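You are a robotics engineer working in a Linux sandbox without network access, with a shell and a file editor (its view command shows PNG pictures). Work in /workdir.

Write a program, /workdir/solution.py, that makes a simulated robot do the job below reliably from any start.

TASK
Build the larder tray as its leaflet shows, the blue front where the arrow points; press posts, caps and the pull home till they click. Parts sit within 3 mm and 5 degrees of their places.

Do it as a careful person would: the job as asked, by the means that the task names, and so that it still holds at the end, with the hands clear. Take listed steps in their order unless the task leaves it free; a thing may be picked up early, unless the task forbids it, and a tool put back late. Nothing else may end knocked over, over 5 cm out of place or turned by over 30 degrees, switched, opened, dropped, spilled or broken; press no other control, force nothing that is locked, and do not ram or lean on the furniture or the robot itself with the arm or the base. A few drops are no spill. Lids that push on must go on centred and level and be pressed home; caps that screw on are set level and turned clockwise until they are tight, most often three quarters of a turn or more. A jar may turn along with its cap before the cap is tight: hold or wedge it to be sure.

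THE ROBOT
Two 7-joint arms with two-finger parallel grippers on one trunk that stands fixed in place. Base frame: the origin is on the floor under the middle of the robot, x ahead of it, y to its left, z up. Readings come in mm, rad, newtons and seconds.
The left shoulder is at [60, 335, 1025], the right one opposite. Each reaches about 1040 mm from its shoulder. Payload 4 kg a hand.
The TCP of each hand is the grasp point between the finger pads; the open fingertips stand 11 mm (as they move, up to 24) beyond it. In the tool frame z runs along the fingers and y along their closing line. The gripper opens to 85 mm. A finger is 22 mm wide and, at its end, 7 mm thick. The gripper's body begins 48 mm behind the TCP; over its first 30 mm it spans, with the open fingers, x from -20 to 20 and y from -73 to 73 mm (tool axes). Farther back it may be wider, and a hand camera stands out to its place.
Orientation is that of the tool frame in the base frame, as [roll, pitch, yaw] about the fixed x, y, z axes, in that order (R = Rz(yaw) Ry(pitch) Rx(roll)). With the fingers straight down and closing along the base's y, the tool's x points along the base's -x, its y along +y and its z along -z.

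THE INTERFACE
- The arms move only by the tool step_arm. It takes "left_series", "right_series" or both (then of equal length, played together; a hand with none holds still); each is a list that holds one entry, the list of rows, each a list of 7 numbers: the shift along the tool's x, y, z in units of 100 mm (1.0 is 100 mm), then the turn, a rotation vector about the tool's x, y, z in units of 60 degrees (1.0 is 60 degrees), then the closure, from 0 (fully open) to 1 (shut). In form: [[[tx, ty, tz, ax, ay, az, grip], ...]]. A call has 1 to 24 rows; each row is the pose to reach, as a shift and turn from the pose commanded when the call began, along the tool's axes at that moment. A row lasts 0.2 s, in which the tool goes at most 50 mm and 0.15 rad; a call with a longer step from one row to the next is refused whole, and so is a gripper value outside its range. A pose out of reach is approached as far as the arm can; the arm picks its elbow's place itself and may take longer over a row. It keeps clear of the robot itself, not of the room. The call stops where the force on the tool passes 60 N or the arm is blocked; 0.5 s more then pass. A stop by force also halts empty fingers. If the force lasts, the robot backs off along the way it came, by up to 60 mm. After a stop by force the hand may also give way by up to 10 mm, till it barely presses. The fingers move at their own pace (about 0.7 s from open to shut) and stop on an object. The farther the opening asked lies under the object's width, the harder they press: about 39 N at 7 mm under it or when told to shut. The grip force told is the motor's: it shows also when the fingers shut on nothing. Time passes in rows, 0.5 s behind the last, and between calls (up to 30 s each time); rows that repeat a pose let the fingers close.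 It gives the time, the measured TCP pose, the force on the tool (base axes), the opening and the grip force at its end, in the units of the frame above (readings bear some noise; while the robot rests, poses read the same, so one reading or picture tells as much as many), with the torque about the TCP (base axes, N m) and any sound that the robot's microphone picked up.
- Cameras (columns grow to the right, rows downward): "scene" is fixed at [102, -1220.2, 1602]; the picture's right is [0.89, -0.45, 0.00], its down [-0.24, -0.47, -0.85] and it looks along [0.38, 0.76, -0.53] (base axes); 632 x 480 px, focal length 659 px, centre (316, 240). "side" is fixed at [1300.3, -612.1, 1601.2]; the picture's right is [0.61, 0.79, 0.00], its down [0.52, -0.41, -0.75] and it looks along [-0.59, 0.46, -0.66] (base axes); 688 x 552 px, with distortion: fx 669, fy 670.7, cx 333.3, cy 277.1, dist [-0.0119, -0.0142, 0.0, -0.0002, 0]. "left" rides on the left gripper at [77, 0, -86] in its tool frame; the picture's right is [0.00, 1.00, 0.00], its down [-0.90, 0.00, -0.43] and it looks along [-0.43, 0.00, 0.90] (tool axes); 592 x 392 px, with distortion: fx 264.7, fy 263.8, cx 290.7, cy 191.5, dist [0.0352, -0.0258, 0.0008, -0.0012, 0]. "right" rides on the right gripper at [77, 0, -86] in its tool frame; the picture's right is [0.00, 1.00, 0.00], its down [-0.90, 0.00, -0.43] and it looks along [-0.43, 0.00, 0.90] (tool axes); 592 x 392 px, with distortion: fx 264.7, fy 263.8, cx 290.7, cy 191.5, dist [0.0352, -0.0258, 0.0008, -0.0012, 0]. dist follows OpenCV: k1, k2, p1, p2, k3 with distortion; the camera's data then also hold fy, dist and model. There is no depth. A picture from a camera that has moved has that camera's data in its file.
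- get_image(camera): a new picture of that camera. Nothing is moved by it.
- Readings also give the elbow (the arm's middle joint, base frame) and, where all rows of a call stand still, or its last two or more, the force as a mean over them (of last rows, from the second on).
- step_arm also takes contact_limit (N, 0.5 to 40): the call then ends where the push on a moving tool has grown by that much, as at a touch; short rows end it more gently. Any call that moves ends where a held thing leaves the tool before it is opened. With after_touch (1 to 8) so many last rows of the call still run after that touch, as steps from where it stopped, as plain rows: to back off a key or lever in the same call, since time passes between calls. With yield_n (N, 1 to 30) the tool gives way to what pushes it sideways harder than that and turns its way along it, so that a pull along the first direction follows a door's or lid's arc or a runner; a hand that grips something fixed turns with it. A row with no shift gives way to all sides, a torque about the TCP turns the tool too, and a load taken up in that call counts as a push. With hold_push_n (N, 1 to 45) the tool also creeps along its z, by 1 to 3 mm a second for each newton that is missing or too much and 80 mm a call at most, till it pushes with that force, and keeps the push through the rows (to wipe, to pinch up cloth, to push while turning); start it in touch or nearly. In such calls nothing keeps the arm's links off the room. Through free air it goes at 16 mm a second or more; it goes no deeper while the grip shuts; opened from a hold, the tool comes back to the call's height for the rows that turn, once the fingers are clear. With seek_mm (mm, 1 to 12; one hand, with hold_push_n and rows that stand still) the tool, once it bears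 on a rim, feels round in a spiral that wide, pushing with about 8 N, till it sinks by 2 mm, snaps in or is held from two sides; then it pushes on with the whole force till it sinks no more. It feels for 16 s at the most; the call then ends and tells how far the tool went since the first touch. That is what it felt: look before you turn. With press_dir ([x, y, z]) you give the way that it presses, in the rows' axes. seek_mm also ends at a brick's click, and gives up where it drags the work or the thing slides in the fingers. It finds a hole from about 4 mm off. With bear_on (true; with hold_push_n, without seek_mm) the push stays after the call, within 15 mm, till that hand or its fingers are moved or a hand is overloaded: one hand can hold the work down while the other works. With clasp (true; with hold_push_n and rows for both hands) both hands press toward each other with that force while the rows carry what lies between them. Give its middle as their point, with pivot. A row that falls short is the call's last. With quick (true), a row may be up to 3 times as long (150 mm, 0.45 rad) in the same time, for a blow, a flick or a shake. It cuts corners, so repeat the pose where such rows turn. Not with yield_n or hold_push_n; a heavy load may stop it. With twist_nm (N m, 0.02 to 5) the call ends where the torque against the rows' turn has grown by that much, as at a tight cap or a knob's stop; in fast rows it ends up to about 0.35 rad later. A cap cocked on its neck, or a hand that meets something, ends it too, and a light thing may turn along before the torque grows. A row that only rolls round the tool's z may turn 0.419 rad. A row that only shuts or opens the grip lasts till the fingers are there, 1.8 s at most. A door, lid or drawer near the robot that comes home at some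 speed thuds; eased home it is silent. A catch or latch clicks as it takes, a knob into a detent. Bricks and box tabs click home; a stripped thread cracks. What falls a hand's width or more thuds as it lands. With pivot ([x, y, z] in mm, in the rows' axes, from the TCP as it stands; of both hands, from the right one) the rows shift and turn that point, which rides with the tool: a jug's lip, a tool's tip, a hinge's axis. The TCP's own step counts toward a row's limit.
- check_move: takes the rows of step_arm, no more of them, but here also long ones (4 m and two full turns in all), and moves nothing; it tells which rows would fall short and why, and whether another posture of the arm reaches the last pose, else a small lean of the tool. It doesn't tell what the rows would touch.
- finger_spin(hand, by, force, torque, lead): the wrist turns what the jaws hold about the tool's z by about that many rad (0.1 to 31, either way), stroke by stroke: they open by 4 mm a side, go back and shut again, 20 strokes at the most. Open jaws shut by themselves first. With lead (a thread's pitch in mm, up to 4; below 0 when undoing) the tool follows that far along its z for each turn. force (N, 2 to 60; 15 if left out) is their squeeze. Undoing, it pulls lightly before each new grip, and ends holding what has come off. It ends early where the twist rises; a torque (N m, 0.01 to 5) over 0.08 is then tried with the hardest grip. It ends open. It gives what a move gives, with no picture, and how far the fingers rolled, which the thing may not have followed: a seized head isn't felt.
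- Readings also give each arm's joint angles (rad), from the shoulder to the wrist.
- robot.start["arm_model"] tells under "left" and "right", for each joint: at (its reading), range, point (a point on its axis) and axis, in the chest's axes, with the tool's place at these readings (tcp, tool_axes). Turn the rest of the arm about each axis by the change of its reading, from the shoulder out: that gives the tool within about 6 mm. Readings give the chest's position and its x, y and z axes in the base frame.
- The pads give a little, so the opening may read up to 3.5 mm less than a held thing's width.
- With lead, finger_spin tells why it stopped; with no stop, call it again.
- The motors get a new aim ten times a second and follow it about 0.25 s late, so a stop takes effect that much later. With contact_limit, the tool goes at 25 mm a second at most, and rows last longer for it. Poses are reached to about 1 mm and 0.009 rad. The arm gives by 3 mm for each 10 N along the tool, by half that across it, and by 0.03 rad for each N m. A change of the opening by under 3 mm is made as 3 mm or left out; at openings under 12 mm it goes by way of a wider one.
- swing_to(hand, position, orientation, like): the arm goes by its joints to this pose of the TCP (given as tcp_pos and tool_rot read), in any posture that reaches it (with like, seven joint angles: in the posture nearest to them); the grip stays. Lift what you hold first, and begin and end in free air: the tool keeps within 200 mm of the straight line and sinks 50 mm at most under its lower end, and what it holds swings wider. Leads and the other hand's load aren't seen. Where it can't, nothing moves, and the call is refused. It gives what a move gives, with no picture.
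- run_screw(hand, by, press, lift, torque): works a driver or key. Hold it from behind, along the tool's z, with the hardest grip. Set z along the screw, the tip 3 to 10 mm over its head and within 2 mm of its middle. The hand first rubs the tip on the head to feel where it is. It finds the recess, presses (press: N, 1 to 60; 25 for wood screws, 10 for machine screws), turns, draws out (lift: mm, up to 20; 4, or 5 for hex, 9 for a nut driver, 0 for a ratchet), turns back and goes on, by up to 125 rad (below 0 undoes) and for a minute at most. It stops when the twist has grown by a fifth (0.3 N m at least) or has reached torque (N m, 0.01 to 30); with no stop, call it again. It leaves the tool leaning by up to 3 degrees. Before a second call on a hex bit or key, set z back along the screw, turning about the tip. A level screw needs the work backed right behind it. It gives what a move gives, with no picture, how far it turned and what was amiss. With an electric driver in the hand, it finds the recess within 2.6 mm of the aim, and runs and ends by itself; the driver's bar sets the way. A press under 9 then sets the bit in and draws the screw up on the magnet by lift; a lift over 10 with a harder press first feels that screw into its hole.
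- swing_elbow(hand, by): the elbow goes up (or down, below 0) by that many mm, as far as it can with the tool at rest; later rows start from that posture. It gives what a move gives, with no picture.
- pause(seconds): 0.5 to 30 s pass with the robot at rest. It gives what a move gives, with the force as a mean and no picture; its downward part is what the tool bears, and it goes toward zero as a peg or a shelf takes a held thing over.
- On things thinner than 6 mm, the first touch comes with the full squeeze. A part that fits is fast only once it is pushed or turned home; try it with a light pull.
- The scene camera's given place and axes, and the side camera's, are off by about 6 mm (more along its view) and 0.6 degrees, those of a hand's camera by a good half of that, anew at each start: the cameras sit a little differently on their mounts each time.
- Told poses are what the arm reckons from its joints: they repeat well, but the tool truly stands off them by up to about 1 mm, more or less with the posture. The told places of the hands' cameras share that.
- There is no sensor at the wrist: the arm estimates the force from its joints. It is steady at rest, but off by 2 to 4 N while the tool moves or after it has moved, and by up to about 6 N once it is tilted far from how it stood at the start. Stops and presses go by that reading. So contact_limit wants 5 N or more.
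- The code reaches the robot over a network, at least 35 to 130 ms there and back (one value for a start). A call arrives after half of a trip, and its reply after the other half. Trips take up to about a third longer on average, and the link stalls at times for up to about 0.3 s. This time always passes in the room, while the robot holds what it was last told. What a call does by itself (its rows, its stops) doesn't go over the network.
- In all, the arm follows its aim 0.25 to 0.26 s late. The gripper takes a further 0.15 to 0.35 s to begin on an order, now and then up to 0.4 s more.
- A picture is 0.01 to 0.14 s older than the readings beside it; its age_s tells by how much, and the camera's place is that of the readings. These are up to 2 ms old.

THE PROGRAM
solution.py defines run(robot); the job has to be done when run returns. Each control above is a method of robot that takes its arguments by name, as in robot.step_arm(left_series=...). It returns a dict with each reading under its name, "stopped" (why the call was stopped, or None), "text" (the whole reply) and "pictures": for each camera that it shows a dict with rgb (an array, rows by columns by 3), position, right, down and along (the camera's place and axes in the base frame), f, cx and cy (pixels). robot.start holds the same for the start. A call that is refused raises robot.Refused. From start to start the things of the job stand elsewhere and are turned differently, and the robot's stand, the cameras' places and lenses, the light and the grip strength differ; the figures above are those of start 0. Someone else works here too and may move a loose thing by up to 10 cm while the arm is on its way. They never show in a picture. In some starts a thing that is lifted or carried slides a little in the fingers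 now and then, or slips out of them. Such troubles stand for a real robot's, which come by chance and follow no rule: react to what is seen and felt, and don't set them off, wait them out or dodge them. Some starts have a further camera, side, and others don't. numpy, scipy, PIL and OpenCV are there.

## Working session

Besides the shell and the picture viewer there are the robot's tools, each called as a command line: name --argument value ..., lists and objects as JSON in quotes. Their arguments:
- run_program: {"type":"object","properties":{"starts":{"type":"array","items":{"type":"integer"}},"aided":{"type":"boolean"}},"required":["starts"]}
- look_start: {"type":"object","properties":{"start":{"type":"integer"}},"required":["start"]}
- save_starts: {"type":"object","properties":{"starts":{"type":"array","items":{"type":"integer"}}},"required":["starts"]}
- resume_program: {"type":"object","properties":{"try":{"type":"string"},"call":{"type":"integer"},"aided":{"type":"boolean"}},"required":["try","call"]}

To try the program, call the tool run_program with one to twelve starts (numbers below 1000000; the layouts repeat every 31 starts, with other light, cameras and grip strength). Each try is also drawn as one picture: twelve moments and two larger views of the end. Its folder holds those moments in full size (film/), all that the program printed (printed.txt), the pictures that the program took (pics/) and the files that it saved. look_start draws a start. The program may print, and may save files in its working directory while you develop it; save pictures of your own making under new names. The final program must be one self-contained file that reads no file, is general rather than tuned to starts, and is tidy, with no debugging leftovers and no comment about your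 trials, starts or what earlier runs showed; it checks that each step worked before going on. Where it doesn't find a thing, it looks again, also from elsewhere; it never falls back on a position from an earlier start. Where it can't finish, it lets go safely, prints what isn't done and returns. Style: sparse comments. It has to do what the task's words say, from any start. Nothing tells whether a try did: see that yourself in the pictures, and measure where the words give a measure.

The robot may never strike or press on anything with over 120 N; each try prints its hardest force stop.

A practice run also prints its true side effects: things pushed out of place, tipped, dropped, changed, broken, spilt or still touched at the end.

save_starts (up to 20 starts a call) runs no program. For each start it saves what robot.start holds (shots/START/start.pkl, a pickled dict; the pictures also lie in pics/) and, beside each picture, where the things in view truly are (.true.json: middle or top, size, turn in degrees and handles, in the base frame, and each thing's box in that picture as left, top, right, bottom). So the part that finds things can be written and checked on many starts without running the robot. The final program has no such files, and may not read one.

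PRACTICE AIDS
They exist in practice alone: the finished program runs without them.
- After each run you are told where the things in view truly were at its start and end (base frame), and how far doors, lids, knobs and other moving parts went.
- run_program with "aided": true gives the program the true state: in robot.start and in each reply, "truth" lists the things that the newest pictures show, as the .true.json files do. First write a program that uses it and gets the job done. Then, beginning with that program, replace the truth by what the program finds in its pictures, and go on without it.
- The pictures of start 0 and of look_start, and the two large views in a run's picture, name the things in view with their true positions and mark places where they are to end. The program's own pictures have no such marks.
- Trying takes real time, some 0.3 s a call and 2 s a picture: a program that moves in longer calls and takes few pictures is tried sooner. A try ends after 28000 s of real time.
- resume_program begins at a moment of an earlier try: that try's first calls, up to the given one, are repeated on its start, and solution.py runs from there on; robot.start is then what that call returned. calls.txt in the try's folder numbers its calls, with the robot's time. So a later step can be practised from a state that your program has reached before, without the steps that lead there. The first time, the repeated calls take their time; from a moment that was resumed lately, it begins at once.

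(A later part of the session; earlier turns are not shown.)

```bash
cd /workdir; cat w/src/c_arm.py; cat w/sub.py w/mk.sh
```

```text
# ---------------------------------------------------------------- the arms

UPPER_ARM, FOREARM, HAND, REACH = 420.8, 314.4, 309.5, 728
SHOULDER_STIFFNESS = 6e5    # N mm / rad
PARK_JOINTS = [0, 0.12, 0, 1.92, 0, 0.66, 0]


def tip(opening):
    """How far the fingertips stand beyond the TCP."""
    return math.sqrt(57.5 ** 2 - (opening / 2 - 5.7) ** 2) - 33


@functools.lru_cache(None)
def hand_solids(opening):
    """The hand's boxes in the tool frame; the last one holds the camera."""
    h, t = opening / 2, tip(opening)
    swing = math.acos((h - 5.7) / 57.5) - 56.8 * DEG
    solids = []
    for s in SIGNS:
        knuckle, joint = (0, s * (30.6 + 31.7 * math.cos(swing)), 31.7 * math.sin(swing) - 83.5), (0, s * (h + 25.5), t - 49)
        solids += [boxes((-11, 11, s * h, s * (h + 8), t - 38, t)),
                   beam((0, s * (h + 7), t - 4), joint, 9, 6), beam(joint, knuckle, 14, 7),
                   beam((0, s * (h + 7.5), t - 38), (0, s * 13, -78), 20, 7), beam(knuckle, (0, s * 30, -84), 8, 9)]
    return np.concatenate(solids + [boxes(
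        (-20, 20, -43, 43, -100, -48), (-39, 39, -27, 27, -200, -85), (-27, 27, -39, 39, -200, -85),
        (-46, 46, -46, 46, -350, -200), (30, 76, -47, 47, -168, -138), (35, 103, -14, 14, -118, -79))])


def upward(tool):
    """The way up in the plane of the finger pads."""
    return unit([0, 0, 1] - tool[Z, Y] * tool[:3, Y])


def shifted(tool, way, distance):
    return at(*distance * way) @ tool


def aimed(target, distance, orientation):
    """Tool pose that shows the target a little above the picture's middle, clear of the fingers."""
    return at(*(target - apply(orientation @ CAMERA, [0, -0.1 * distance, distance]))) @ orientation


class Link:
    """Calls the robot's controls and listens for clicks."""

    def __init__(self, robot):
        self.robot, self.start, self.clicked = robot, robot.start, False

    def __call__(self, control, **arguments):
        try:
            reply = getattr(self.robot, control)(**arguments)
        except self.robot.Refused as refusal:
            raise Setback(f'{control} was refused: {refusal}') from None
        self.clicked |= bool(re.search('heard:.*(snap|click)', reply['text']))
        return reply


class Arm:
    def __init__(self, robot, name):
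        self.robot, self.name = robot, name
        self.side = 1 if name == 'left' else -1
        joints = robot.start['arm_model'][name]['point']
        self.shoulder = np.add(robot.start['chest position'], [joints[0][0], joints[0][1], joints[1][2]])
        self.park = at(self.shoulder[0] + 420, self.shoulder[1] + 160 * self.side, self.shoulder[2] + 20) @ lean(25)
        self.eye = np.zeros(9)
        self.closure = 0.0
        self.load = self.hold = self.grip = None    # the held part, its measured pose in the tool frame, the planned grip
        self.read(robot.start)
        self.aim = self.pose

    def read(self, reply):
        self.pose = at(*reply[f'{self.name}_tcp_pos'])
        self.pose[:3, :3] = Rotation.from_euler('xyz', reply[f'{self.name}_tool_rot']).as_matrix()
        self.force = np.array(reply[f'{self.name}_ft_force'])
        self.opening = float(np.clip(reply[f'{self.name}_opening'], 0, 85))
        self.joints = np.array(reply[f'{self.name}_joint angles'])
        self.elbow = np.array(reply[f'{self.name}_elbow'])
        if self.load:
            self.load.pose = self.pose @ self.hold

    def hand(self, tool=None, opening=None):
        return (self.pose if tool is None else tool) @ hand_solids(round(self.opening if opening is None else opening))

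    def body(self, tool):
        held = [tool @ self.hold @ self.load.kind.solids] if self.load else []
        return np.concatenate([self.hand(tool), *held])

    def links(self, tool=None):
        """Boxes of the upper arm and forearm, as they stand or as they would for a tool pose."""
        elbow = self.elbow if tool is None else self.elbow_for(tool)
        wrist = apply(self.pose if tool is None else tool, [0, 0, -HAND])
        return np.concatenate([beam(self.shoulder, elbow, 55, 55), beam(elbow, wrist, 50, 50)])

    def whole(self, tool):
        return np.concatenate([self.body(tool), self.links(tool)])

    def stretch(self, tool):
        return tool[:3, 3] - HAND * tool[:3, 2] - self.shoulder

    def elbow_for(self, tool):
        line = self.stretch(tool)
        length = min(norm(line), REACH)
        line /= norm(line)
        up = np.array([0, 0, 1]) - line[Z] * line
        out = (UPPER_ARM ** 2 - FOREARM ** 2 + length ** 2) / (2 * length)
        return self.shoulder + out * line + math.sqrt(max(0, UPPER_ARM ** 2 - out ** 2)) * up / norm(up)

    def reaches(self, tool):
        return 290 < norm(self.stretch(tool)) <= REACH

    def strain(self, tool):
        """How far the wrist must bend upward, bend in all, and twist, in degrees."""
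        line = self.stretch(tool)
        fore = (self.shoulder + line - self.elbow_for(tool)) / FOREARM
        hinge = np.array([-line[Y], line[X], 0]) / math.hypot(line[X], line[Y])
        local = np.array([np.cross(fore, hinge), -hinge, fore]) @ tool[:3, :3]
        return (math.asin(np.clip(local[0, 2], -1, 1)) / DEG, math.acos(np.clip(local[2, 2], -1, 1)) / DEG,
                abs(math.atan2(local[1, 0] - local[0, 1], local[0, 0] + local[1, 1])) / DEG)

    def easy(self, tool):
        return self.reaches(tool) and not self.excess(tool, (50, 108, 125))

    def excess(self, tool, limits):
        return max(0, norm(self.stretch(tool)) - REACH) + np.maximum(0, np.subtract(self.strain(tool), limits)).sum()

    def effort(self, tool):
        raised, _, twist = self.strain(tool)
        slant = math.acos(np.clip(-tool[Z, Z], -1, 1)) / DEG
        return 0.15 * max(0, raised + 10) + 0.15 * max(0, twist - 45) + 0.8 * max(0, slant - 52)

    def drawn_in(self, tool):
        """The pose, shifted level towards the shoulder as far as needed to be in reach."""
        line = self.stretch(tool)
        excess = max(0, 1 - math.sqrt(max(0, REACH ** 2 - line[Z] ** 2)) / math.hypot(line[X], line[Y]))
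        return at(*-excess * line[:2]) @ tool

    def sunk(self, tool, force):
        """The pose to aim at for a downward push at this one: the arm gives way about its shoulder."""
        x, y = tool[:2, 3] - self.shoulder[:2]
        frame = at(*self.shoulder) @ turn(Z, math.atan2(y, x) / DEG)
        return about(frame, turn(Y, force * math.hypot(x, y) / SHOULDER_STIFFNESS / DEG)) @ tool

    def series(self, poses):
        rows = [[*map(float, between(self.aim, pose) / spread(100, 100, 100, 60, 60, 60)), self.closure] for pose in poses]
        return {f'{self.name}_series': [rows]}

    def can_follow(self, poses, alone=False):
        text = self.robot('check_move', **self.series(poses[::-math.ceil(len(poses) / 24)][::-1]))['text']
        if alone and 'meet the other arm' in text:
            return True
        shortfalls = re.findall(r'short by ([\d.]+) mm and ([\d.]+) rad', text)
        return 'at its end' not in text and all(float(mm) < 3 and float(rad) < 0.02 for mm, rad in shortfalls)

    def tangled(self):
        return self.joints[5] < 0 or (abs(self.joints[[2, 4, 6]]) > [1.3, 1.1, 2.2]).any()

    def move(self, *poses, speed=40, rest=1, touching=False, **options):
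        """Goes through the poses in straight lines. Returns True if a contact limit ended the move."""
        rows = [row for a, b in zip((self.aim, *poses), poses) for row in steps(a, b, speed, 8.2)]
        rows += rows[-1:] * rest
        for first in range(0, len(rows), 24):
            chunk = rows[first:first + 24]
            reply = self.robot('step_arm', **self.series(chunk), **options)
            self.read(reply)
            short = 'out of reach' in reply['text'] and apart(self.pose, chunk[-1])[0] > 1.5
            self.aim = self.pose if reply['stopped'] or short else chunk[-1]
            if self.load and (self.opening < 1.5 or 'left the tool' in reply['text']):
                name, self.load = self.load.name, None
                raise Setback(f'{name} slipped out of the fingers')
            if reply['stopped'] and 'contact_limit' in options:
                return True
            if reply['stopped'] or short:
                raise Setback(f'the {self.name} arm was stopped ({reply["stopped"] or "out of reach"})')
        if rest and not touching:
            # The robot's own aim is not told: follow it through the readings, averaging out joint friction.
            distance, angle = apart(self.aim, self.pose)
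            self.aim = self.aim @ rigid(between(self.aim, self.pose) * (1 if distance > 1.5 or angle > 0.5 else 0.4))
        return False

    def jaws(self, opening):
        self.closure = float(np.clip(1 - opening / 85, 0, 1))
        self.move(self.aim, rest=0)
        if abs(self.opening - opening) > 3:
            self.move(self.aim, rest=2, touching=True)

    def take(self, part, grip):
        """Shuts the jaws on the part; tells whether they hold it."""
        self.jaws(0)
        if -3.5 < self.opening - grip.width < 1.5 + 0.4 * abs(grip.roll):
            self.load, self.hold, self.grip = part, inv(grip.pose), grip
            part.pose = self.pose @ self.hold
        else:
            self.jaws(grip.opening)
        return bool(self.load)

    def let_go(self, way=None):
        self.load = None
        self.jaws(self.opening + 9.5)
        self.move(self.drawn_in(shifted(self.aim, upward(self.aim) if way is None else way, 50)), speed=15)

    def open_wide(self):
        if self.opening < 80 and not self.load:
            self.jaws(85)

    def swing_home(self):
        orientation = Rotation.from_matrix(self.park[:3, :3]).as_euler('xyz')
        self.read(self.robot('swing_to', hand=self.name, position=self.park[:3, 3].tolist(),
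                             orientation=orientation.tolist(), like=PARK_JOINTS))
        self.aim = self.pose


def sub(s, a, b, n=1):
    assert s.count(a) >= 1, a
    if n == 1: assert s.count(a) == 1, ('many', a)
    return s.replace(a, b)
def cut(s, a, b, new):
    i = s.index(a); j = s.index(b, i) if b else len(s)
    return s[:i] + new + s[j:]
#!/bin/bash
# usage: mk.sh 'python dict'
cd /workdir/w; (cat src/[a-y]_*.py; echo "CFG = ${1:-{\}}"; cat src/z_dev.py) > ../solution.py; python3 -m py_compile ../solution.py
```

```bash
cd /workdir; ls runs | tail -8; ls runs/035*; d=$(ls -d runs/035*2003* 2>/dev/null | head -1); echo $d; ls $d | head -5; cat w/src/z_dev.py | head -170
```

```text
030_start1007
031_start2
032_start1
033_start1
034_start0
035_start2001
035_start2002
035_start2003
runs/035_start2001:
calls.txt
film
film.png
log.txt
moves.txt
p0007.pkl
p0010.pkl
p0013.pkl
p0016.pkl
p0019.pkl
p0024.pkl
p0027.pkl
p0030.pkl
p0033.pkl
p0039.pkl
p0042.pkl
p0045.pkl
p0048.pkl
p0051.pkl
p0057.pkl
p0060.pkl
p0063.pkl
p0066.pkl
p0069.pkl
p0072.pkl
p0075.pkl
p0081.pkl
p0084.pkl
p0087.pkl
p0093.pkl
p0104.pkl
p0105.pkl
p0109.pkl
p0110.pkl
p0114.pkl
p0115.pkl
p0130.pkl
p0142.pkl
p0143.pkl
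p0147.pkl
p0148.pkl
p0152.pkl
p0153.pkl
p0172.pkl
p0183.pkl
p0184.pkl
p0188.pkl
p0189.pkl
p0193.pkl
p0194.pkl
p0209.pkl
p0220.pkl
p0221.pkl
p0223.pkl
p0224.pkl
p0228.pkl
p0229.pkl
p0233.pkl
p0234.pkl
p0254.pkl
p0266.pkl
p0267.pkl
p0271.pkl
p0272.pkl
p0276.pkl
p0277.pkl
p0285.pkl
p0297.pkl
p0298.pkl
p0302.pkl
p0303.pkl
p0306.pkl
p0307.pkl
p0310.pkl
p0311.pkl
p0315.pkl
p0316.pkl
p0322.pkl
p0333.pkl
p0334.pkl
p0338.pkl
p0339.pkl
p0342.pkl
p0343.pkl
p0346.pkl
p0347.pkl
p0351.pkl
p0352.pkl
p0358.pkl
p0369.pkl
p0370.pkl
p0374.pkl
p0375.pkl
p0378.pkl
p0379.pkl
p0383.pkl
p0384.pkl
p0390.pkl
p0402.pkl
p0403.pkl
p0407.pkl
p0408.pkl
p0411.pkl
p0412.pkl
p0416.pkl
p0417.pkl
p0426.pkl
p0438.pkl
p0439.pkl
p0443.pkl
p0444.pkl
p0447.pkl
p0448.pkl
p0452.pkl
p0453.pkl
p0459.pkl
p0470.pkl
p0471.pkl
p0475.pkl
p0476.pkl
p0479.pkl
p0480.pkl
p0484.pkl
p0485.pkl
p0491.pkl
p0502.pkl
p0503.pkl
p0507.pkl
p0508.pkl
p0512.pkl
p0513.pkl
p0522.pkl
p0534.pkl
p0535.pkl
p0539.pkl
p0540.pkl
p0544.pkl
p0545.pkl
p0551.pkl
p0564.pkl
p0565.pkl
p0569.pkl
p0570.pkl
p0574.pkl
p0575.pkl
p0591.pkl
p0603.pkl
p0604.pkl
p0606.pkl
p0607.pkl
p0611.pkl
p0612.pkl
p0616.pkl
p0617.pkl
p0633.pkl
p0645.pkl
p0646.pkl
p0650.pkl
p0651.pkl
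p0655.pkl
p0656.pkl
p0673.pkl
p0685.pkl
p0686.pkl
p0688.pkl
p0689.pkl
p0693.pkl
p0694.pkl
p0698.pkl
p0699.pkl
p0701.pkl
p0702.pkl
p0706.pkl
p0707.pkl
p0724.pkl
p0739.pkl
p0740.pkl
p0742.pkl
p0743.pkl
p0747.pkl
p0748.pkl
p0752.pkl
p0753.pkl
pics
printed.txt
s0087.pkl
s0124.pkl
s0163.pkl
s0202.pkl
s0246.pkl
s0277.pkl
s0316.pkl
s0352.pkl
s0384.pkl
s0417.pkl
s0453.pkl
s0485.pkl
s0513.pkl
s0545.pkl
s0583.pkl
s0625.pkl
s0665.pkl
s0718.pkl
solution.py
v0093_post1.jpg
v0105_post1.jpg
v0110_post1.jpg
v0115_post1.jpg
v0130_post2.jpg
v0143_post2.jpg
v0148_post2.jpg
v0153_post2.jpg
v0172_post3.jpg
v0184_post3.jpg
v0189_post3.jpg
v0194_post3.jpg
v0209_post4.jpg
v0221_post4.jpg
v0224_post4.jpg
v0229_post4.jpg
v0234_post4.jpg
v0254_longdivider.jpg
v0267_longdivider.jpg
v0272_longdivider.jpg
v0277_longdivider.jpg
v0285_crossdivider1.jpg
v0298_crossdivider1.jpg
v0303_crossdivider1.jpg
v0307_crossdivider1.jpg
v0311_crossdivider1.jpg
v0316_crossdivider1.jpg
v0322_crossdivider2.jpg
v0334_crossdivider2.jpg
v0339_crossdivider2.jpg
v0343_crossdivider2.jpg
v0347_crossdivider2.jpg
v0352_crossdivider2.jpg
v0358_sidepane1.jpg
v0370_sidepane1.jpg
v0375_sidepane1.jpg
v0379_sidepane1.jpg
v0384_sidepane1.jpg
v0390_sidepane2.jpg
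v0403_sidepane2.jpg
v0408_sidepane2.jpg
v0412_sidepane2.jpg
v0417_sidepane2.jpg
v0426_backpanel.jpg
v0439_backpanel.jpg
v0444_backpanel.jpg
v0448_backpanel.jpg
v0453_backpanel.jpg
v0459_frontpanel.jpg
v0471_frontpanel.jpg
v0476_frontpanel.jpg
v0480_frontpanel.jpg
v0485_frontpanel.jpg
v0491_rail1.jpg
v0503_rail1.jpg
v0508_rail1.jpg
v0513_rail1.jpg
v0522_rail2.jpg
v0535_rail2.jpg
v0540_rail2.jpg
v0545_rail2.jpg
v0551_cap1.jpg
v0565_cap1.jpg
v0570_cap1.jpg
v0575_cap1.jpg
v0591_cap2.jpg
v0604_cap2.jpg
v0607_cap2.jpg
v0612_cap2.jpg
v0617_cap2.jpg
v0633_cap3.jpg
v0646_cap3.jpg
v0651_cap3.jpg
v0656_cap3.jpg
v0673_cap4.jpg
v0686_cap4.jpg
v0689_cap4.jpg
v0694_cap4.jpg
v0699_cap4.jpg
v0702_cap4.jpg
v0707_cap4.jpg
v0724_pull.jpg
v0740_pull.jpg
v0743_pull.jpg
v0748_pull.jpg
v0753_pull.jpg

runs/035_start2002:
calls.txt
f0165.pkl
f0394.pkl
f0472.pkl
f0658.pkl
f0710.pkl
film
film.png
log.txt
moves.txt
p0007.pkl
p0010.pkl
p0013.pkl
p0016.pkl
p0019.pkl
p0024.pkl
p0027.pkl
p0030.pkl
p0033.pkl
p0039.pkl
p0042.pkl
p0045.pkl
p0048.pkl
p0051.pkl
p0057.pkl
p0060.pkl
p0063.pkl
p0068.pkl
p0071.pkl
p0074.pkl
p0079.pkl
p0082.pkl
p0085.pkl
p0092.pkl
p0103.pkl
p0104.pkl
p0106.pkl
p0107.pkl
p0111.pkl
p0112.pkl
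p0116.pkl
p0117.pkl
p0121.pkl
p0122.pkl
p0136.pkl
p0150.pkl
p0153.pkl
p0156.pkl
p0159.pkl
p0162.pkl
p0165.pkl
p0169.pkl
p0181.pkl
p0182.pkl
p0186.pkl
p0187.pkl
p0191.pkl
p0192.pkl
p0209.pkl
p0220.pkl
p0221.pkl
p0223.pkl
p0224.pkl
p0228.pkl
p0229.pkl
p0233.pkl
p0234.pkl
p0250.pkl
p0261.pkl
p0262.pkl
p0266.pkl
p0267.pkl
p0271.pkl
p0272.pkl
p0293.pkl
p0305.pkl
p0306.pkl
p0310.pkl
p0311.pkl
p0315.pkl
p0316.pkl
p0324.pkl
p0336.pkl
p0337.pkl
p0339.pkl
p0340.pkl
p0344.pkl
p0345.pkl
p0348.pkl
p0349.pkl
p0352.pkl
p0353.pkl
p0357.pkl
p0358.pkl
p0364.pkl
p0377.pkl
p0380.pkl
p0383.pkl
p0388.pkl
p0391.pkl
p0394.pkl
p0398.pkl
p0409.pkl
p0410.pkl
p0414.pkl
p0415.pkl
p0418.pkl
p0419.pkl
p0422.pkl
p0423.pkl
p0427.pkl
p0428.pkl
p0430.pkl
p0431.pkl
p0435.pkl
p0436.pkl
p0442.pkl
p0457.pkl
p0460.pkl
p0463.pkl
p0466.pkl
p0469.pkl
p0472.pkl
p0478.pkl
p0490.pkl
p0491.pkl
p0504.pkl
p0505.pkl
p0507.pkl
p0508.pkl
p0512.pkl
p0513.pkl
p0516.pkl
p0517.pkl
p0521.pkl
p0522.pkl
p0531.pkl
p0543.pkl
p0544.pkl
p0548.pkl
p0549.pkl
p0552.pkl
p0553.pkl
p0557.pkl
p0558.pkl
p0566.pkl
p0578.pkl
p0579.pkl
p0583.pkl
p0584.pkl
p0587.pkl
p0588.pkl
p0592.pkl
p0593.pkl
p0599.pkl
p0610.pkl
p0611.pkl
p0615.pkl
p0616.pkl
p0619.pkl
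p0620.pkl
p0624.pkl
p0625.pkl
p0631.pkl
p0641.pkl
p0644.pkl
p0647.pkl
p0652.pkl
p0655.pkl
p0658.pkl
p0664.pkl
p0676.pkl
p0677.pkl
p0681.pkl
p0682.pkl
p0686.pkl
p0687.pkl
p0693.pkl
p0696.pkl
p0699.pkl
p0704.pkl
p0707.pkl
p0710.pkl
p0714.pkl
p0725.pkl
p0726.pkl
p0730.pkl
p0731.pkl
p0735.pkl
p0736.pkl
p0742.pkl
p0755.pkl
p0756.pkl
p0758.pkl
p0759.pkl
p0763.pkl
p0764.pkl
p0768.pkl
p0769.pkl
p0783.pkl
p0795.pkl
p0796.pkl
p0798.pkl
p0799.pkl
p0803.pkl
p0804.pkl
p0808.pkl
p0809.pkl
p0826.pkl
p0838.pkl
p0839.pkl
p0841.pkl
p0842.pkl
p0846.pkl
p0847.pkl
p0851.pkl
p0852.pkl
p0869.pkl
p0880.pkl
p0881.pkl
p0883.pkl
p0884.pkl
p0888.pkl
p0889.pkl
p0893.pkl
p0894.pkl
p0910.pkl
p0926.pkl
p0927.pkl
p0929.pkl
p0930.pkl
p0934.pkl
p0935.pkl
p0939.pkl
p0940.pkl
pics
printed.txt
s0085.pkl
s0130.pkl
s0144.pkl
s0165.pkl
s0203.pkl
s0244.pkl
s0284.pkl
s0316.pkl
s0358.pkl
s0372.pkl
s0394.pkl
s0436.pkl
s0450.pkl
s0472.pkl
s0483.pkl
s0522.pkl
s0558.pkl
s0593.pkl
s0625.pkl
s0635.pkl
s0658.pkl
s0687.pkl
s0710.pkl
s0736.pkl
s0777.pkl
s0818.pkl
s0863.pkl
s0903.pkl
solution.py
v0092_post1.jpg
v0104_post1.jpg
v0107_post1.jpg
v0112_post1.jpg
v0117_post1.jpg
v0122_post1.jpg
v0136_post2.jpg
v0165_settle.jpg
v0169_post2.jpg
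v0182_post2.jpg
v0187_post2.jpg
v0192_post2.jpg
v0209_post3.jpg
v0221_post3.jpg
v0224_post3.jpg
v0229_post3.jpg
v0234_post3.jpg
v0250_post4.jpg
v0262_post4.jpg
v0267_post4.jpg
v0272_post4.jpg
v0293_longdivider.jpg
v0306_longdivider.jpg
v0311_longdivider.jpg
v0316_longdivider.jpg
v0324_crossdivider1.jpg
v0337_crossdivider1.jpg
v0340_crossdivider1.jpg
v0345_crossdivider1.jpg
v0349_crossdivider1.jpg
v0353_crossdivider1.jpg
v0358_crossdivider1.jpg
v0364_crossdivider2.jpg
v0394_settle.jpg
v0398_crossdivider2.jpg
v0410_crossdivider2.jpg
v0415_crossdivider2.jpg
v0419_crossdivider2.jpg
v0423_crossdivider2.jpg
v0428_crossdivider2.jpg
v0431_crossdivider2.jpg
v0436_crossdivider2.jpg
v0442_sidepane1.jpg
v0472_settle.jpg
v0478_sidepane1.jpg
v0491_sidepane1.jpg
v0505_sidepane1.jpg
v0508_sidepane1.jpg
v0513_sidepane1.jpg
v0517_sidepane1.jpg
v0522_sidepane1.jpg
v0531_sidepane2.jpg
v0544_sidepane2.jpg
v0549_sidepane2.jpg
v0553_sidepane2.jpg
v0558_sidepane2.jpg
v0566_backpanel.jpg
v0579_backpanel.jpg
v0584_backpanel.jpg
v0588_backpanel.jpg
v0593_backpanel.jpg
v0599_frontpanel.jpg
v0611_frontpanel.jpg
v0616_frontpanel.jpg
v0620_frontpanel.jpg
v0625_frontpanel.jpg
v0631_rail1.jpg
v0658_settle.jpg
v0664_rail1.jpg
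v0677_rail1.jpg
v0682_rail1.jpg
v0687_rail1.jpg
v0710_settle.jpg
v0714_rail2.jpg
v0726_rail2.jpg
v0731_rail2.jpg
v0736_rail2.jpg
v0742_cap1.jpg
v0756_cap1.jpg
v0759_cap1.jpg
v0764_cap1.jpg
v0769_cap1.jpg
v0783_cap2.jpg
v0796_cap2.jpg
v0799_cap2.jpg
v0804_cap2.jpg
v0809_cap2.jpg
v0826_cap3.jpg
v0839_cap3.jpg
v0842_cap3.jpg
v0847_cap3.jpg
v0852_cap3.jpg
v0869_cap4.jpg
v0881_cap4.jpg
v0884_cap4.jpg
v0889_cap4.jpg
v0894_cap4.jpg
v0910_pull.jpg
v0927_pull.jpg
v0930_pull.jpg
v0935_pull.jpg
v0940_pull.jpg

runs/035_start2003:
calls.txt
f0184.pkl
f0204.pkl
f0227.pkl
f0245.pkl
f0267.pkl
f0287.pkl
f0310.pkl
f0333.pkl
f0355.pkl
f0390.pkl
f0426.pkl
f0477.pkl
f0497.pkl
f0520.pkl
f0543.pkl
f0564.pkl
f0588.pkl
f0610.pkl
f0631.pkl
f0649.pkl
f0669.pkl
f0692.pkl
f0713.pkl
f0733.pkl
f0755.pkl
f0776.pkl
f0799.pkl
f0817.pkl
f0837.pkl
f0860.pkl
f0883.pkl
f0905.pkl
f0923.pkl
f0943.pkl
f0964.pkl
f0985.pkl
f1005.pkl
f1028.pkl
f1050.pkl
f1072.pkl
f1090.pkl
f1112.pkl
f1136.pkl
f1154.pkl
f1175.pkl
f1196.pkl
f1214.pkl
f1236.pkl
f1256.pkl
f1276.pkl
f1299.pkl
f1317.pkl
f1337.pkl
f1361.pkl
f1379.pkl
f1402.pkl
f1420.pkl
f1440.pkl
f1461.pkl
f1479.pkl
film
film.png
log.txt
moves.txt
p0007.pkl
p0010.pkl
p0013.pkl
p0016.pkl
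p0019.pkl
p0024.pkl
p0027.pkl
p0030.pkl
p0033.pkl
p0039.pkl
p0042.pkl
p0045.pkl
p0048.pkl
p0051.pkl
p0056.pkl
p0059.pkl
p0062.pkl
p0067.pkl
p0070.pkl
p0073.pkl
p0078.pkl
p0081.pkl
p0084.pkl
p0090.pkl
p0101.pkl
p0102.pkl
p0106.pkl
p0107.pkl
p0111.pkl
p0112.pkl
p0128.pkl
p0140.pkl
p0141.pkl
p0145.pkl
p0146.pkl
p0150.pkl
p0151.pkl
p0169.pkl
p0172.pkl
p0175.pkl
p0178.pkl
p0181.pkl
p0184.pkl
p0189.pkl
p0192.pkl
p0195.pkl
p0198.pkl
p0201.pkl
p0204.pkl
p0209.pkl
p0212.pkl
p0215.pkl
p0221.pkl
p0224.pkl
p0227.pkl
p0230.pkl
p0233.pkl
p0236.pkl
p0239.pkl
p0242.pkl
p0245.pkl
p0250.pkl
p0253.pkl
p0256.pkl
p0261.pkl
p0264.pkl
p0267.pkl
p0272.pkl
p0275.pkl
p0278.pkl
p0281.pkl
p0284.pkl
p0287.pkl
p0293.pkl
p0296.pkl
p0299.pkl
p0304.pkl
p0307.pkl
p0310.pkl
p0315.pkl
p0318.pkl
p0321.pkl
p0327.pkl
p0330.pkl
p0333.pkl
p0338.pkl
p0341.pkl
p0344.pkl
p0349.pkl
p0352.pkl
p0355.pkl
p0361.pkl
p0375.pkl
p0378.pkl
p0381.pkl
p0384.pkl
p0387.pkl
p0390.pkl
p0397.pkl
p0411.pkl
p0414.pkl
p0417.pkl
p0420.pkl
p0423.pkl
p0426.pkl
p0432.pkl
p0446.pkl
p0447.pkl
p0449.pkl
p0450.pkl
p0460.pkl
p0463.pkl
p0466.pkl
p0471.pkl
p0474.pkl
p0477.pkl
p0482.pkl
p0485.pkl
p0488.pkl
p0491.pkl
p0494.pkl
p0497.pkl
p0502.pkl
p0505.pkl
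p0508.pkl
p0514.pkl
p0517.pkl
p0520.pkl
p0525.pkl
p0528.pkl
p0531.pkl
p0537.pkl
p0540.pkl
p0543.pkl
p0549.pkl
p0552.pkl
p0555.pkl
p0558.pkl
p0561.pkl
p0564.pkl
p0569.pkl
p0572.pkl
p0575.pkl
p0582.pkl
p0585.pkl
p0588.pkl
p0593.pkl
p0596.pkl
p0599.pkl
p0604.pkl
p0607.pkl
p0610.pkl
p0613.pkl
p0616.pkl
p0619.pkl
p0625.pkl
p0628.pkl
p0631.pkl
p0634.pkl
p0637.pkl
p0640.pkl
p0643.pkl
p0646.pkl
p0649.pkl
p0654.pkl
p0657.pkl
p0660.pkl
p0663.pkl
p0666.pkl
p0669.pkl
p0674.pkl
p0677.pkl
p0680.pkl
p0686.pkl
p0689.pkl
p0692.pkl
p0695.pkl
p0698.pkl
p0701.pkl
p0707.pkl
p0710.pkl
p0713.pkl
p0718.pkl
p0721.pkl
p0724.pkl
p0727.pkl
p0730.pkl
p0733.pkl
p0738.pkl
p0741.pkl
p0744.pkl
p0749.pkl
p0752.pkl
p0755.pkl
p0761.pkl
p0764.pkl
p0767.pkl
p0770.pkl
p0773.pkl
p0776.pkl
p0781.pkl
p0784.pkl
p0787.pkl
p0793.pkl
p0796.pkl
p0799.pkl
p0802.pkl
p0805.pkl
p0808.pkl
p0811.pkl
p0814.pkl
p0817.pkl
p0822.pkl
p0825.pkl
p0828.pkl
p0831.pkl
p0834.pkl
p0837.pkl
p0842.pkl
p0845.pkl
p0848.pkl
p0854.pkl
p0857.pkl
p0860.pkl
p0865.pkl
p0868.pkl
p0871.pkl
p0877.pkl
p0880.pkl
p0883.pkl
p0888.pkl
p0891.pkl
p0894.pkl
p0899.pkl
p0902.pkl
p0905.pkl
p0908.pkl
p0911.pkl
p0914.pkl
p0917.pkl
p0920.pkl
p0923.pkl
p0928.pkl
p0931.pkl
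p0934.pkl
p0937.pkl
p0940.pkl
p0943.pkl
p0949.pkl
p0952.pkl
p0955.pkl
p0958.pkl
p0961.pkl
p0964.pkl
p0970.pkl
p0973.pkl
p0976.pkl
p0979.pkl
p0982.pkl
p0985.pkl
p0990.pkl
p0993.pkl
p0996.pkl
p0999.pkl
p1002.pkl
p1005.pkl
p1010.pkl
p1013.pkl
p1016.pkl
p1022.pkl
p1025.pkl
p1028.pkl
p1033.pkl
p1036.pkl
p1039.pkl
p1044.pkl
p1047.pkl
p1050.pkl
p1055.pkl
p1058.pkl
p1061.pkl
p1066.pkl
p1069.pkl
p1072.pkl
p1075.pkl
p1078.pkl
p1081.pkl
p1084.pkl
p1087.pkl
p1090.pkl
p1095.pkl
p1098.pkl
p1101.pkl
p1106.pkl
p1109.pkl
p1112.pkl
p1118.pkl
p1121.pkl
p1124.pkl
p1130.pkl
p1133.pkl
p1136.pkl
p1139.pkl
p1142.pkl
p1145.pkl
p1148.pkl
p1151.pkl
p1154.pkl
p1160.pkl
p1163.pkl
p1166.pkl
p1169.pkl
p1172.pkl
p1175.pkl
p1178.pkl
p1181.pkl
p1184.pkl
p1190.pkl
p1193.pkl
p1196.pkl
p1199.pkl
p1202.pkl
p1205.pkl
p1208.pkl
p1211.pkl
p1214.pkl
p1219.pkl
p1222.pkl
p1225.pkl
p1230.pkl
p1233.pkl
p1236.pkl
p1241.pkl
p1244.pkl
p1247.pkl
p1250.pkl
p1253.pkl
p1256.pkl
p1261.pkl
p1264.pkl
p1267.pkl
p1270.pkl
p1273.pkl
p1276.pkl
p1281.pkl
p1284.pkl
p1287.pkl
p1293.pkl
p1296.pkl
p1299.pkl
p1302.pkl
p1305.pkl
p1308.pkl
p1311.pkl
p1314.pkl
p1317.pkl
p1322.pkl
p1325.pkl
p1328.pkl
p1331.pkl
p1334.pkl
p1337.pkl
p1343.pkl
p1346.pkl
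p1349.pkl
p1355.pkl
p1358.pkl
p1361.pkl
p1364.pkl
p1367.pkl
p1370.pkl
p1373.pkl
p1376.pkl
p1379.pkl
p1384.pkl
p1387.pkl
p1390.pkl
p1396.pkl
p1399.pkl
p1402.pkl
p1405.pkl
p1408.pkl
p1411.pkl
p1414.pkl
p1417.pkl
p1420.pkl
p1425.pkl
p1428.pkl
p1431.pkl
p1434.pkl
p1437.pkl
p1440.pkl
p1443.pkl
p1446.pkl
p1449.pkl
p1455.pkl
p1458.pkl
p1461.pkl
p1464.pkl
p1467.pkl
p1470.pkl
p1473.pkl
p1476.pkl
p1479.pkl
pics
printed.txt
s0084.pkl
s0122.pkl
s0160.pkl
s0355.pkl
s0369.pkl
s0390.pkl
s0406.pkl
s0426.pkl
s0440.pkl
s0451.pkl
s0453.pkl
s0649.pkl
s0817.pkl
s0985.pkl
s1154.pkl
s1317.pkl
solution.py
v0090_post1.jpg
v0102_post1.jpg
v0107_post1.jpg
v0112_post1.jpg
v0128_post2.jpg
v0141_post2.jpg
v0146_post2.jpg
v0151_post2.jpg
v0184_settle.jpg
v0204_settle.jpg
v0227_settle.jpg
v0245_settle.jpg
v0267_settle.jpg
v0287_settle.jpg
v0310_settle.jpg
v0333_settle.jpg
v0355_settle.jpg
v0361_post2.jpg
v0390_settle.jpg
v0397_post2.jpg
v0426_settle.jpg
v0432_post2.jpg
v0447_post2.jpg
v0450_post2.jpg
v0477_settle.jpg
v0497_settle.jpg
v0520_settle.jpg
v0543_settle.jpg
v0564_settle.jpg
v0588_settle.jpg
v0610_settle.jpg
v0631_settle.jpg
v0649_settle.jpg
v0669_settle.jpg
v0692_settle.jpg
v0713_settle.jpg
v0733_settle.jpg
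v0755_settle.jpg
v0776_settle.jpg
v0799_settle.jpg
v0817_settle.jpg
v0837_settle.jpg
v0860_settle.jpg
v0883_settle.jpg
v0905_settle.jpg
v0923_settle.jpg
v0943_settle.jpg
v0964_settle.jpg
v0985_settle.jpg
v1005_settle.jpg
v1028_settle.jpg
v1050_settle.jpg
v1072_settle.jpg
v1090_settle.jpg
v1112_settle.jpg
v1136_settle.jpg
v1154_settle.jpg
v1175_settle.jpg
v1196_settle.jpg
v1214_settle.jpg
v1236_settle.jpg
v1256_settle.jpg
v1276_settle.jpg
v1299_settle.jpg
v1317_settle.jpg
v1337_settle.jpg
v1361_settle.jpg
v1379_settle.jpg
v1402_settle.jpg
v1420_settle.jpg
v1440_settle.jpg
v1461_settle.jpg
v1479_settle.jpg
runs/035_start2003
calls.txt
f0184.pkl
f0204.pkl
f0227.pkl
f0245.pkl
# ======================= dev harness =======================
import pickle, os, time, json, traceback
np.set_printoptions(precision=2, suppress=True, linewidth=200)
LOG = open('log.txt', 'w')
def log(*a): print(*a, file=LOG, flush=True)
def say(*a): log(*a); print(*a, flush=True)
class Spy:
    def __init__(s, robot):
        s.r, s.start, s.Refused, s.n, s.truth, s.t = robot, robot.start, robot.Refused, 0, robot.start.get('truth'), robot.start['t']
        s.log = open('moves.txt', 'w'); s.busy = 0
    def __getattr__(s, name):
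        f = getattr(s.r, name)
        def call(**kw):
            t0 = time.time(); r = f(**kw); s.busy += time.time() - t0; s.n += 1; s.truth = r.get('truth', s.truth); s.t = r.get('t', s.t)
            ex = ' | '.join(l for l in r['text'].split('\n') if not l.startswith(('left_', 'right_', 'chest', 't:', 'head pan')) and 'joints allow' not in l and l.strip()) if name != 'get_image' else ''
            if name == 'check_move':
                if 'every row' not in r['text']: log(f'   [{s.n}] check: {r["text"][:300]}')
                return r
            for h in ('left', 'right'):
                if h + '_series' in kw or kw.get('hand') == h:
                    print(s.n, s.t, name, h[0], len(kw.get(h + '_series', [[]])[0]), 'p', r[h + '_tcp_pos'], 'f', r[h + '_ft_force'], 'w', r[h + '_opening'], r[h + '_finger_force'], 'q', np.array(r[h + '_joint angles']), 'e', np.round(r[h + '_elbow']).astype(int), ex[:300], file=s.log, flush=True)
            if ex and 'stops so far' not in ex[:14]: (log if ex == 'heard: snap' else say)(f'   [{s.n}] {ex[:200]}')
            return r
        return call
def true_of(part):
    if not SPY.truth or part.pose is None: return ''
    c = part.centre; t = min(SPY.truth, key=lambda t: norm(c - t['centre']))
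    return f"true{np.array(t['centre']) - c} yaw {t['yaw']} tilt {t.get('tilt')}" if norm(c - t['centre']) < 25 else ''
NPIC = [0]
_adjust = adjust
LAST = {}; SH = []
def adjust(*a, **k):
    r = _adjust(*a, **k); LAST.update(r); SH.append(round(list(r.values())[-1], 2)); return r
def dump(job, views, things, tag):
    ims = []
    for v in views:
        im = cv2.resize(v.image.astype(np.uint8), None, fx=2, fy=2, interpolation=cv2.INTER_CUBIC)
        for th in things:
            if th.pose is None: continue
            P, _ = v.visible(th, job.solids(th))
            if len(P):
                for u in v.project(apply(th.pose, P)): cv2.circle(im, (int(round(u[0] * 2 + .5)), int(round(u[1] * 2 + .5))), 1, (255, 0, 0) if th is things[0] else (0, 255, 0), -1)
        ims.append(im)
    cv2.imwrite(f'v{SPY.n:04d}_{tag}.jpg'.replace(' ', ''), (np.hstack(ims) if len(ims) < 3 else cv2.resize(np.vstack([np.hstack((ims + [ims[0] * 0] * 2)[i:i + 3]) for i in range(0, len(ims), 3)]), None, fx=.6, fy=.6, interpolation=cv2.INTER_AREA))[..., ::-1], [cv2.IMWRITE_JPEG_QUALITY, 85])
def snapshot(job):
    return {'things': [(t.pose, t.seat, t.done) for t in [job.base, job.fixtures, *job.parts]],
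            'arms': [(a.eye, a.aim, a.closure, job.parts.index(a.load) if a.load else None, a.hold) for a in job.arms], 'grips': [a.grip and (a.grip.cost, a.grip.pose, a.grip.patch, a.grip.roll, a.grip.width, a.grip.opening) for a in job.arms], 'handled': job.handled and job.parts.index(job.handled)}
def restore(job, S):
    for t, v in zip([job.base, job.fixtures, *job.parts], S['things']): t.pose, t.done = v[0], v[2]
    for t, v in zip(job.parts, S['things'][2:]): t.seat = v[1]
    if CFG.get('relay'): job.lay_out()
    for a, v in zip(job.arms, S['arms']):
        a.eye, a.aim, a.closure, k, a.hold = v; a.load = None if k is None else job.parts[k]
    for a, g in zip(job.arms, S.get('grips', [None] * 2)): a.grip = g and Grip(*g)
_look = Job.look
def look(self, arm):
    v = _look(self, arm)
    pickle.dump({'pic': v.lens, 'arm': arm.name, 'hands': v.hands, 'tool': arm.pose, 'state': snapshot(self), 'truth': SPY.truth}, open(f'p{SPY.n:04d}.pkl', 'wb'))
    return v
Job.look = look
_fit = Job.fit
def fit(self, views, part, *a, **k):
    before = part.pose; ok = _fit(self, views, part, *a, **k)
    seat = min((self.base.pose @ g for _, g in self.seats(part)), key=lambda s: apart(s, part.pose)[1]); U = spread(1, 1, 1, 1, 1, 1)
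    e = between(seat, part.pose) / U
    m = between(before, part.pose) / U
    (say if norm(m[:3]) > 4.5 or norm(m[3:]) > 3 or LAST.get(part, 0) < 0.6 else log)(f'  fit[{SPY.n}] t={SPY.t:.0f} {part.name} q={LAST.get(part, 0):.2f}/{LAST.get(self.base, 0):.2f} moved{between(before, part.pose) / U}', f'seat{e}' if norm(e[:2]) < 30 else '', true_of(part))
    dump(self, views, [part, *self.tray()[0]], part.name)
    return ok
Job.fit = fit
def planner(name):
    f = getattr(Job, name)
    def plan(self, part, *a):
        t = time.time(); P = f(self, part, *a); out = say if name == 'rescue' else log
        if P:
            g = P.grip; tool = part.pose @ g.approach
            out(f'  {name} {part.name}: {P.arm.name} cost {P.cost:.0f}/{g.cost:.0f} w {g.width:.0f}/{g.opening:.0f} roll {g.roll:.0f} dir {tool[:3, 2]} patch {(g.patch[:3, 3] - part.kind.middle).round()} strain {np.array(P.arm.strain(tool)).round()} drag {P.drag} ({time.time() - t:.0f}s)')
        else: out(f'  {name} {part.name}: none')
        return P
    setattr(Job, name, plan)
planner('plan'); planner('rescue')
_settle = Job.settle
def settle(self, views, part):
    rough = part.pose; SH.clear(); ok = _settle(self, views, part); B = inv(self.base.pose); U = spread(1, 1, 1, 1, 1, 1)
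    r = sum(c.rate((part.pose @ at(*part.kind.middle))[None], .5) for c in CL[-len(views):]).ravel()
    say(f'  settle[{SPY.n}] {part.name} {ok:.2f} shares {np.array(SH[2::2])} odds {r[0] / r[2]:.2f} at {apply(B, part.centre).round()} up {part.pose[Z, :3]} gap {gap(part.solids, self.solids(part)):.1f} moved {norm(part.centre - apply(rough, part.kind.middle)):.0f} {true_of(part)}')
    dump(self, views, [part], 'settle'); pickle.dump((self.parts.index(part), part.pose, ok), open(f'f{SPY.n:04d}.pkl', 'wb'))
    return ok
Job.settle = settle
CL = []
_guess = guess_part
def guess_part(clues, *a):
    CL[:] = clues; pose = _guess(clues, *a); r = sum(c.rate((pose @ at(*clues[0].kind.middle))[None], .5) for c in clues).ravel()
    log(f'  guess[{SPY.n}] {apply(inv(a[0]) @ pose, clues[0].kind.middle).round()} {r.round()}'); return pose
_hand_over = Job.hand_over
def hand_over(self, giver, goals):
    keep(self, 'hand-over'); taker, goal = _hand_over(self, giver, goals); g = taker.grip
    say(f'  handed[{SPY.n}] to {taker.name} w {g.width:.0f} cost {g.cost:.0f} goal {goal is not None}'); return taker, goal
Job.hand_over = hand_over
_place = Job.place
def place(self, arm, goal, gates):
    part = arm.load; drops = CFG.get('drop', {}).get(part.name)
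    if drops and len(gates) == len(part.kind.gates) and norm(goal[:2, 3] - part.seat[:2, 3]) < 1:
        share = drops.pop(0); end = over_seat(arm, part.kind, self.base.pose @ goal, arm.hold, gates[0] + HOVER)
        if part.kind in (CAP, PULL) and share > 0:
            way = []; self.try_travel = lambda a, g: way.append(g); self.skirt(arm, end); del self.try_travel
            start = arm.aim; poses = []
            for g in way + [end]: poses += self.route(arm, g) or []; arm.aim = poses[-1]
            arm.aim = start
        else: poses = self.route(arm, end)
        n = max(1, round(abs(share) * len(poses)))
        if n > 1: arm.move(*poses[:n - 1], speed=48, rest=0)
        arm.closure = float(np.clip(1 - (arm.opening + 25) / 85, 0, 1)); arm.load = None
        rows = poses[n - 1:n + 2]; arm.move(*rows, speed=48, rest=2); part.pose = arm.pose @ arm.hold
        raise Setback(f'{part.name} dropped on purpose at {n}/{len(poses)}')
    _place(self, arm, goal, gates)
Job.place = place
_locate = Job.locate_cap
def locate_cap(self, spot):
    n = SPY.n; pose = _locate(self, spot); B = inv(self.base.pose); q = [v for k, v in LAST.items() if k.name == 'cap'][-1:]
    (say if pose is None else log)(f'  cap[{n}-{SPY.n}] spot {apply(B, spot).round()} q {np.array(q)}', None if pose is None else f'{apply(B @ pose, [0, 0, 6])} up {pose[:3, 2]} {true_of(Thing("c", CAP, pose=pose))}')
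    return pose
Job.locate_cap = locate_cap
def keep(job, tag):
    pickle.dump(snapshot(job), open(f's{SPY.n:04d}.pkl', 'wb')); log(f'== {tag} call {SPY.n} t={SPY.t} real={time.time() - T0:.0f} robot={SPY.busy:.0f}')
_mount = Job.mount
class Halt(BaseException): pass
def mount(self, part):
    if part.done or part.name in CFG.get('skip', []): part.done = part.done or None; return
    if CFG.pop('recover', 0): self.handled = part; raise Setback('resumed after a setback')
    keep(self, part.name)
    if part.name == CFG.get('stop'): raise Halt
    _mount(self, part)
Job.mount = mount
_recover = Job.recover
def recover(self):
    keep(self, 'setback')
    if CFG.get('halt') and not any(w in WHY[0] for w in ('purpose', 'resumed', 'slipped', 'drawn clear')):
        CFG['halt'] -= 1
        if not CFG['halt']: raise Halt
    _recover(self)
Job.recover = recover
WHY = ['']
def _init(self, *a):
    Exception.__init__(self, *a); WHY[0] = a[0]; log('  setback at call', SPY.n); log(*a, ' < '.join(f.name for f in traceback.extract_stack()[-2:-9:-1]))
Setback.__init__ = _init
_build = Job.build
def build(self):
    try: _build(self)
    except Setback: raise
    except Exception: say(traceback.format_exc()[-900:]); raise
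Job.build = build
_calibrate = Job.calibrate
def calibrate(job):
    if SPY.start['t'] > 0:
        restore(job, pickle.load(open(CFG['state'], 'rb'))); SPY.n = CFG.get('n') or int(CFG['state'][-8:-4])
        P = pickle.load(open('/workdir/shots/0/start.pkl', 'rb'))['pictures']
        for a in job.arms: job.last_view[a] = View(a, P[a.name], None)
        Job.sort_panels = Job.clear_caps = lambda s: None
    else:
        _calibrate(job); log(job.base.pose[:3, 3], heading(job.base.pose), [a.eye[:3] for a in job.arms])
Job.calibrate = calibrate
_run = run
def run(robot):
    global SPY, T0
    T0 = time.time(); SPY = Spy(robot)
    try: _run(SPY)
    except Halt: say('halted')
    say('end', SPY.n, round(time.time() - T0))
```

```bash
cd /workdir; sed -n 150,296p w/src/a_geo.py
```

```text
    """Points on line segments, and their directions."""
    points, directions = [], []
    for a, b in np.array(segments, float):
        length = norm(b - a)
        count = int(max(0, length - 3) / min(spacing, max(2, length / 12))) + 1
        share = 0.5 + (np.arange(count) - (count - 1) / 2) * max(0, length - 3) / max(1, count - 1) / length
        points += list(a + np.outer(share, b - a))
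        directions += [(b - a) / length] * count
    return np.array(points), np.array(directions)


def outer_edges(solids, spacing):
    """Points on the convex edges of a union of boxes, and their directions."""
    points, directions = along([edge for box in solids for edge in apply(box, CUBE_EDGES)], spacing)
    convex = within(points[:, None] + 0.05 * CUBE, solids).sum(1) == 2
    return points[convex], directions[convex]


# ---------------------------------------------------------------- the kit

BOARD_TOP, TABLE_TOP = -16, -28
TABLE = np.array([(-222, -594), (210, 594)])    # its free part

# Colours as warmth and greenness, which TINTS takes from the logarithms of red, green and blue; then brightness.
TINTS = np.array([(0.62, 0.16, -0.78), (-0.78, 1.4, -0.62), (1 / 3, 1 / 3, 1 / 3)])
WOOD, GREY, ORANGE, GREEN, BLUE, BRASS = (0.16, 0), (0, 0), (0.41, 0.05), (-0.11, 0.17), (-0.24, 0.02), (0.54, 0.22)


@dataclass(eq=False)
class Kind:
    solids: np.ndarray
    edges: tuple = None
    top: float = 0        # height of the edge or face that is gripped
    thick: float = 6      # between the jaws
    depths: tuple = ()    # how far the fingers may reach below the top
    offsets: tuple = (0,)
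    pitches: range = range(10, 65, 5)
    rolls: tuple = (0,)   # of the hand against the part that its holder allows
    turns: tuple = (0, 180)    # about its height, and
    tumbles: tuple = (0,)      # about its length, after which it looks the same
    gates: tuple = ()     # heights over its seat at which it enters something
    holder: tuple = ()    # the same for its holder
    play: float = 0       # across its last gate, if it may go in leaning
    button: tuple = ()    # where it is pressed home
    bright: bool = False  # its edges run with the brighter side on their right

    def __post_init__(self):
        self.edges = self.edges or outer_edges(self.solids, 5)
        corners = np.concatenate([apply(box, CUBE) for box in self.solids])
        self.low, self.high = corners.min(0), corners.max(0)
        self.corners = np.where(CUBE > 0, self.high, self.low)
        self.middle, self.half = (self.high + self.low) / 2, (self.high - self.low) / 2

    def turned(self, axis, degrees):
        return about(at(*self.middle), turn(axis, degrees))


def base_outline():
    def square(x, y, half):
        return [(x - half, y - half), (x - half, y + half), (x + half, y + half), (x + half, y - half)]
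    g, arm, end = 3.45, 86.5, 146.5
    grooves = [(-g, -end), (-g, -50 - g), (-arm, -50 - g), (-arm, -50 + g), (-g, -50 + g),
               (-g, 50 - g), (-arm, 50 - g), (-arm, 50 + g), (-g, 50 + g), (-g, end)]
    loops = [[(105, -165), (105, 165), (-105, 165), (-105, -165)],
             grooves + [(-x, -y) for x, y in grooves],
             [(-50.3, 81), (-50.3, 107.8), (-59.1, 107.8), (-45, 128.8), (-30.9, 107.8), (-39.7, 107.8), (-39.7, 81)]]
    loops += [square(90 * i, 150 * j, 7.15) for i in SIGNS for j in SIGNS]
    return along([[(*loop[k - 1], 0), (*loop[k], 0)] for loop in loops for k in range(len(loop))], 4)


def plate(length, height, slots=(), solid=(0, 0), **more):
    """A 6 mm plate; at its slots only the heights within solid remain."""
    cuts = [-length / 2] + [x + side for x in slots for side in (-3.7, 3.7)] + [length / 2]
    pieces = [(a, b, -3, 3, *(solid if k % 2 else (0, height))) for k, (a, b) in enumerate(zip(cuts, cuts[1:]))]
    return Kind(boxes(*pieces), top=height, depths=(26, 20, 15, 12), offsets=(0, -12, 12, -22, 22, -30, 30),
                rolls=(0, -1.5, 1.5), holder=(14,), **more)


BASE = Kind(boxes((-105, 105, -165, 165, BOARD_TOP, 0)), base_outline(), bright=True)
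POST = Kind(boxes((-6.7, 6.7, -6.7, 6.7, -10, 0), (-7, 7, -7, 7, 0, 96), (-4, 4, -4, 4, 96, 103),
                  *[(inner * i, 13 * i, inner * j, 13 * j, *heights) for i in SIGNS for j in SIGNS
                    for inner, heights in ((3.9, (0, 80)), (7, (80, 96)))]),
            top=96, thick=26, depths=(37,), turns=(0, 90, 180, 270), gates=(10,), holder=(10,), button=(0, 0, 103))
LONG = plate(292, 50, (-50, 50), (0, 25), gates=(5,))
CROSS = plate(172, 50, (0,), (25, 50), gates=(50, 25, 5))
PANE = plate(284, 58, tumbles=(0, 180), gates=(96, 80), play=2.2)
PANEL = plate(164, 94, tumbles=(0, 180), gates=(96, 80))
RAIL = Kind(boxes((-142, 142, -6, 6, 0, 12)), top=12, thick=12, depths=(19, 16, 10), offsets=(0, -12, 12, -22, 22),
            rolls=(0, -8, 8), tumbles=(0, 90, 180, 270), gates=(16,), play=1.6)
CAP = Kind(boxes((-13.1, 13.1, -13.1, 13.1, 0, 12)), top=12, thick=27, depths=(10, 7), offsets=(0, -4, 4),
           pitches=range(-60, 61, 10), rolls=(0, -8, 8), turns=(0, 90, 180, 270), gates=(7,), button=(0, 0, 12))
CAP_FLIP = CAP.turned(X, 180)
PULL = Kind(boxes((-14.8, 14.8, -28, 28, 0, 2.5), (-14.8, -12.4, -28, 28, -14, 0), (-5.6, -3.2, -28, 28, -14, 0),
                  (12.4, 14.8, -28, 28, -6.5, 0)),
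            top=2.5, thick=56, depths=(16, 13, 10), offsets=(0, -4, 4, -8, 8, -12, 12), turns=(0,),
            gates=(14,), holder=(14,), button=(-8, 0, 2.5))

# name, kind, colour, place in its holder, place in the tray; in the leaflet's order
LEAFLET = [
    *[(f'post {k + 1}', POST, GREY, at(-90, -241 - 56 * k, -3), at(x, y))
      for k, (x, y) in enumerate([(90, 150), (90, -150), (-90, 150), (-90, -150)])],
    ('long divider', LONG, ORANGE, at(-20, 318, -12), at(0, 0, -5) @ turn(Z, 90)),
    ('cross divider 1', CROSS, ORANGE, at(48, -262, -12), at(0, -50, -5)),
    ('cross divider 2', CROSS, ORANGE, at(48, -314, -12), at(0, 50, -5)),
    ('side pane 1', PANE, GREEN, at(-20, 370, -12), at(90) @ turn(Z, 90)),
    ('side pane 2', PANE, GREEN, at(-20, 420, -12), at(-90) @ turn(Z, 90)),
    ('back panel', PANEL, GREY, at(48, -366, -12), at(0, -150)),
    ('front panel', PANEL, BLUE, at(48, -418, -12), at(0, 150)),
    ('rail 1', RAIL, GREY, at(-20, 265, -4), at(90, 0, 80) @ turn(Z, 90)),
    ('rail 2', RAIL, GREY, at(-20, 217, -4), at(-90, 0, 80) @ turn(Z, 90)),
    *[(f'cap {k + 1}', CAP, GREY, None, at(x, y, 96))
      for k, (x, y) in enumerate([(90, 150), (90, -150), (-90, 150), (-90, -150)])],
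    ('pull', PULL, BRASS, at(44, -206, 8) @ turn(Z, 90), at(0, 159, 94) @ turn(Z, 90)),
]

BOARD = (-183, 143, -447, 447, TABLE_TOP, BOARD_TOP)
FIXTURES = Kind(boxes(
    (-232, 500, -900, 900, -70, TABLE_TOP), BOARD,
    (215, 480, -330, 330, TABLE_TOP, 250),    # the leaflet on its stand
    (-108, -72, -431, -219, BOARD_TOP, -3), (9, 79, -218, -212, BOARD_TOP, 8),
    *[(x - 6, x + 6, 201, 282, BOARD_TOP, -4) for x in (-105, 65)],
    *[(home[0, 3] + 0.6 * i * kind.high[X] - 9, home[0, 3] + 0.6 * i * kind.high[X] + 9,
       home[1, 3] + 3.5 * j, home[1, 3] + 13.5 * j, BOARD_TOP, 2)
      for _, kind, _, home, _ in LEAFLET if kind.thick == 6 for i in SIGNS for j in SIGNS],
    *[(x * i, 117 * i, y * j, 178 * j, BOARD_TOP, -5) for i in SIGNS for j in SIGNS for x, y in ((74, 168), (107, 138))],
), edges=((), ()))


@dataclass(eq=False)
class Thing:
    name: str
    kind: Kind
    colour: tuple = GREY
    home: np.ndarray = None    # in its holder, and
    seat: np.ndarray = None    # in the tray, both in the kit's frame
    pose: np.ndarray = None
    done: bool = False

    @property
    def solids(self):
        return self.pose @ self.kind.solids

    @property
    def centre(self):
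        return apply(self.pose, self.kind.middle)
```

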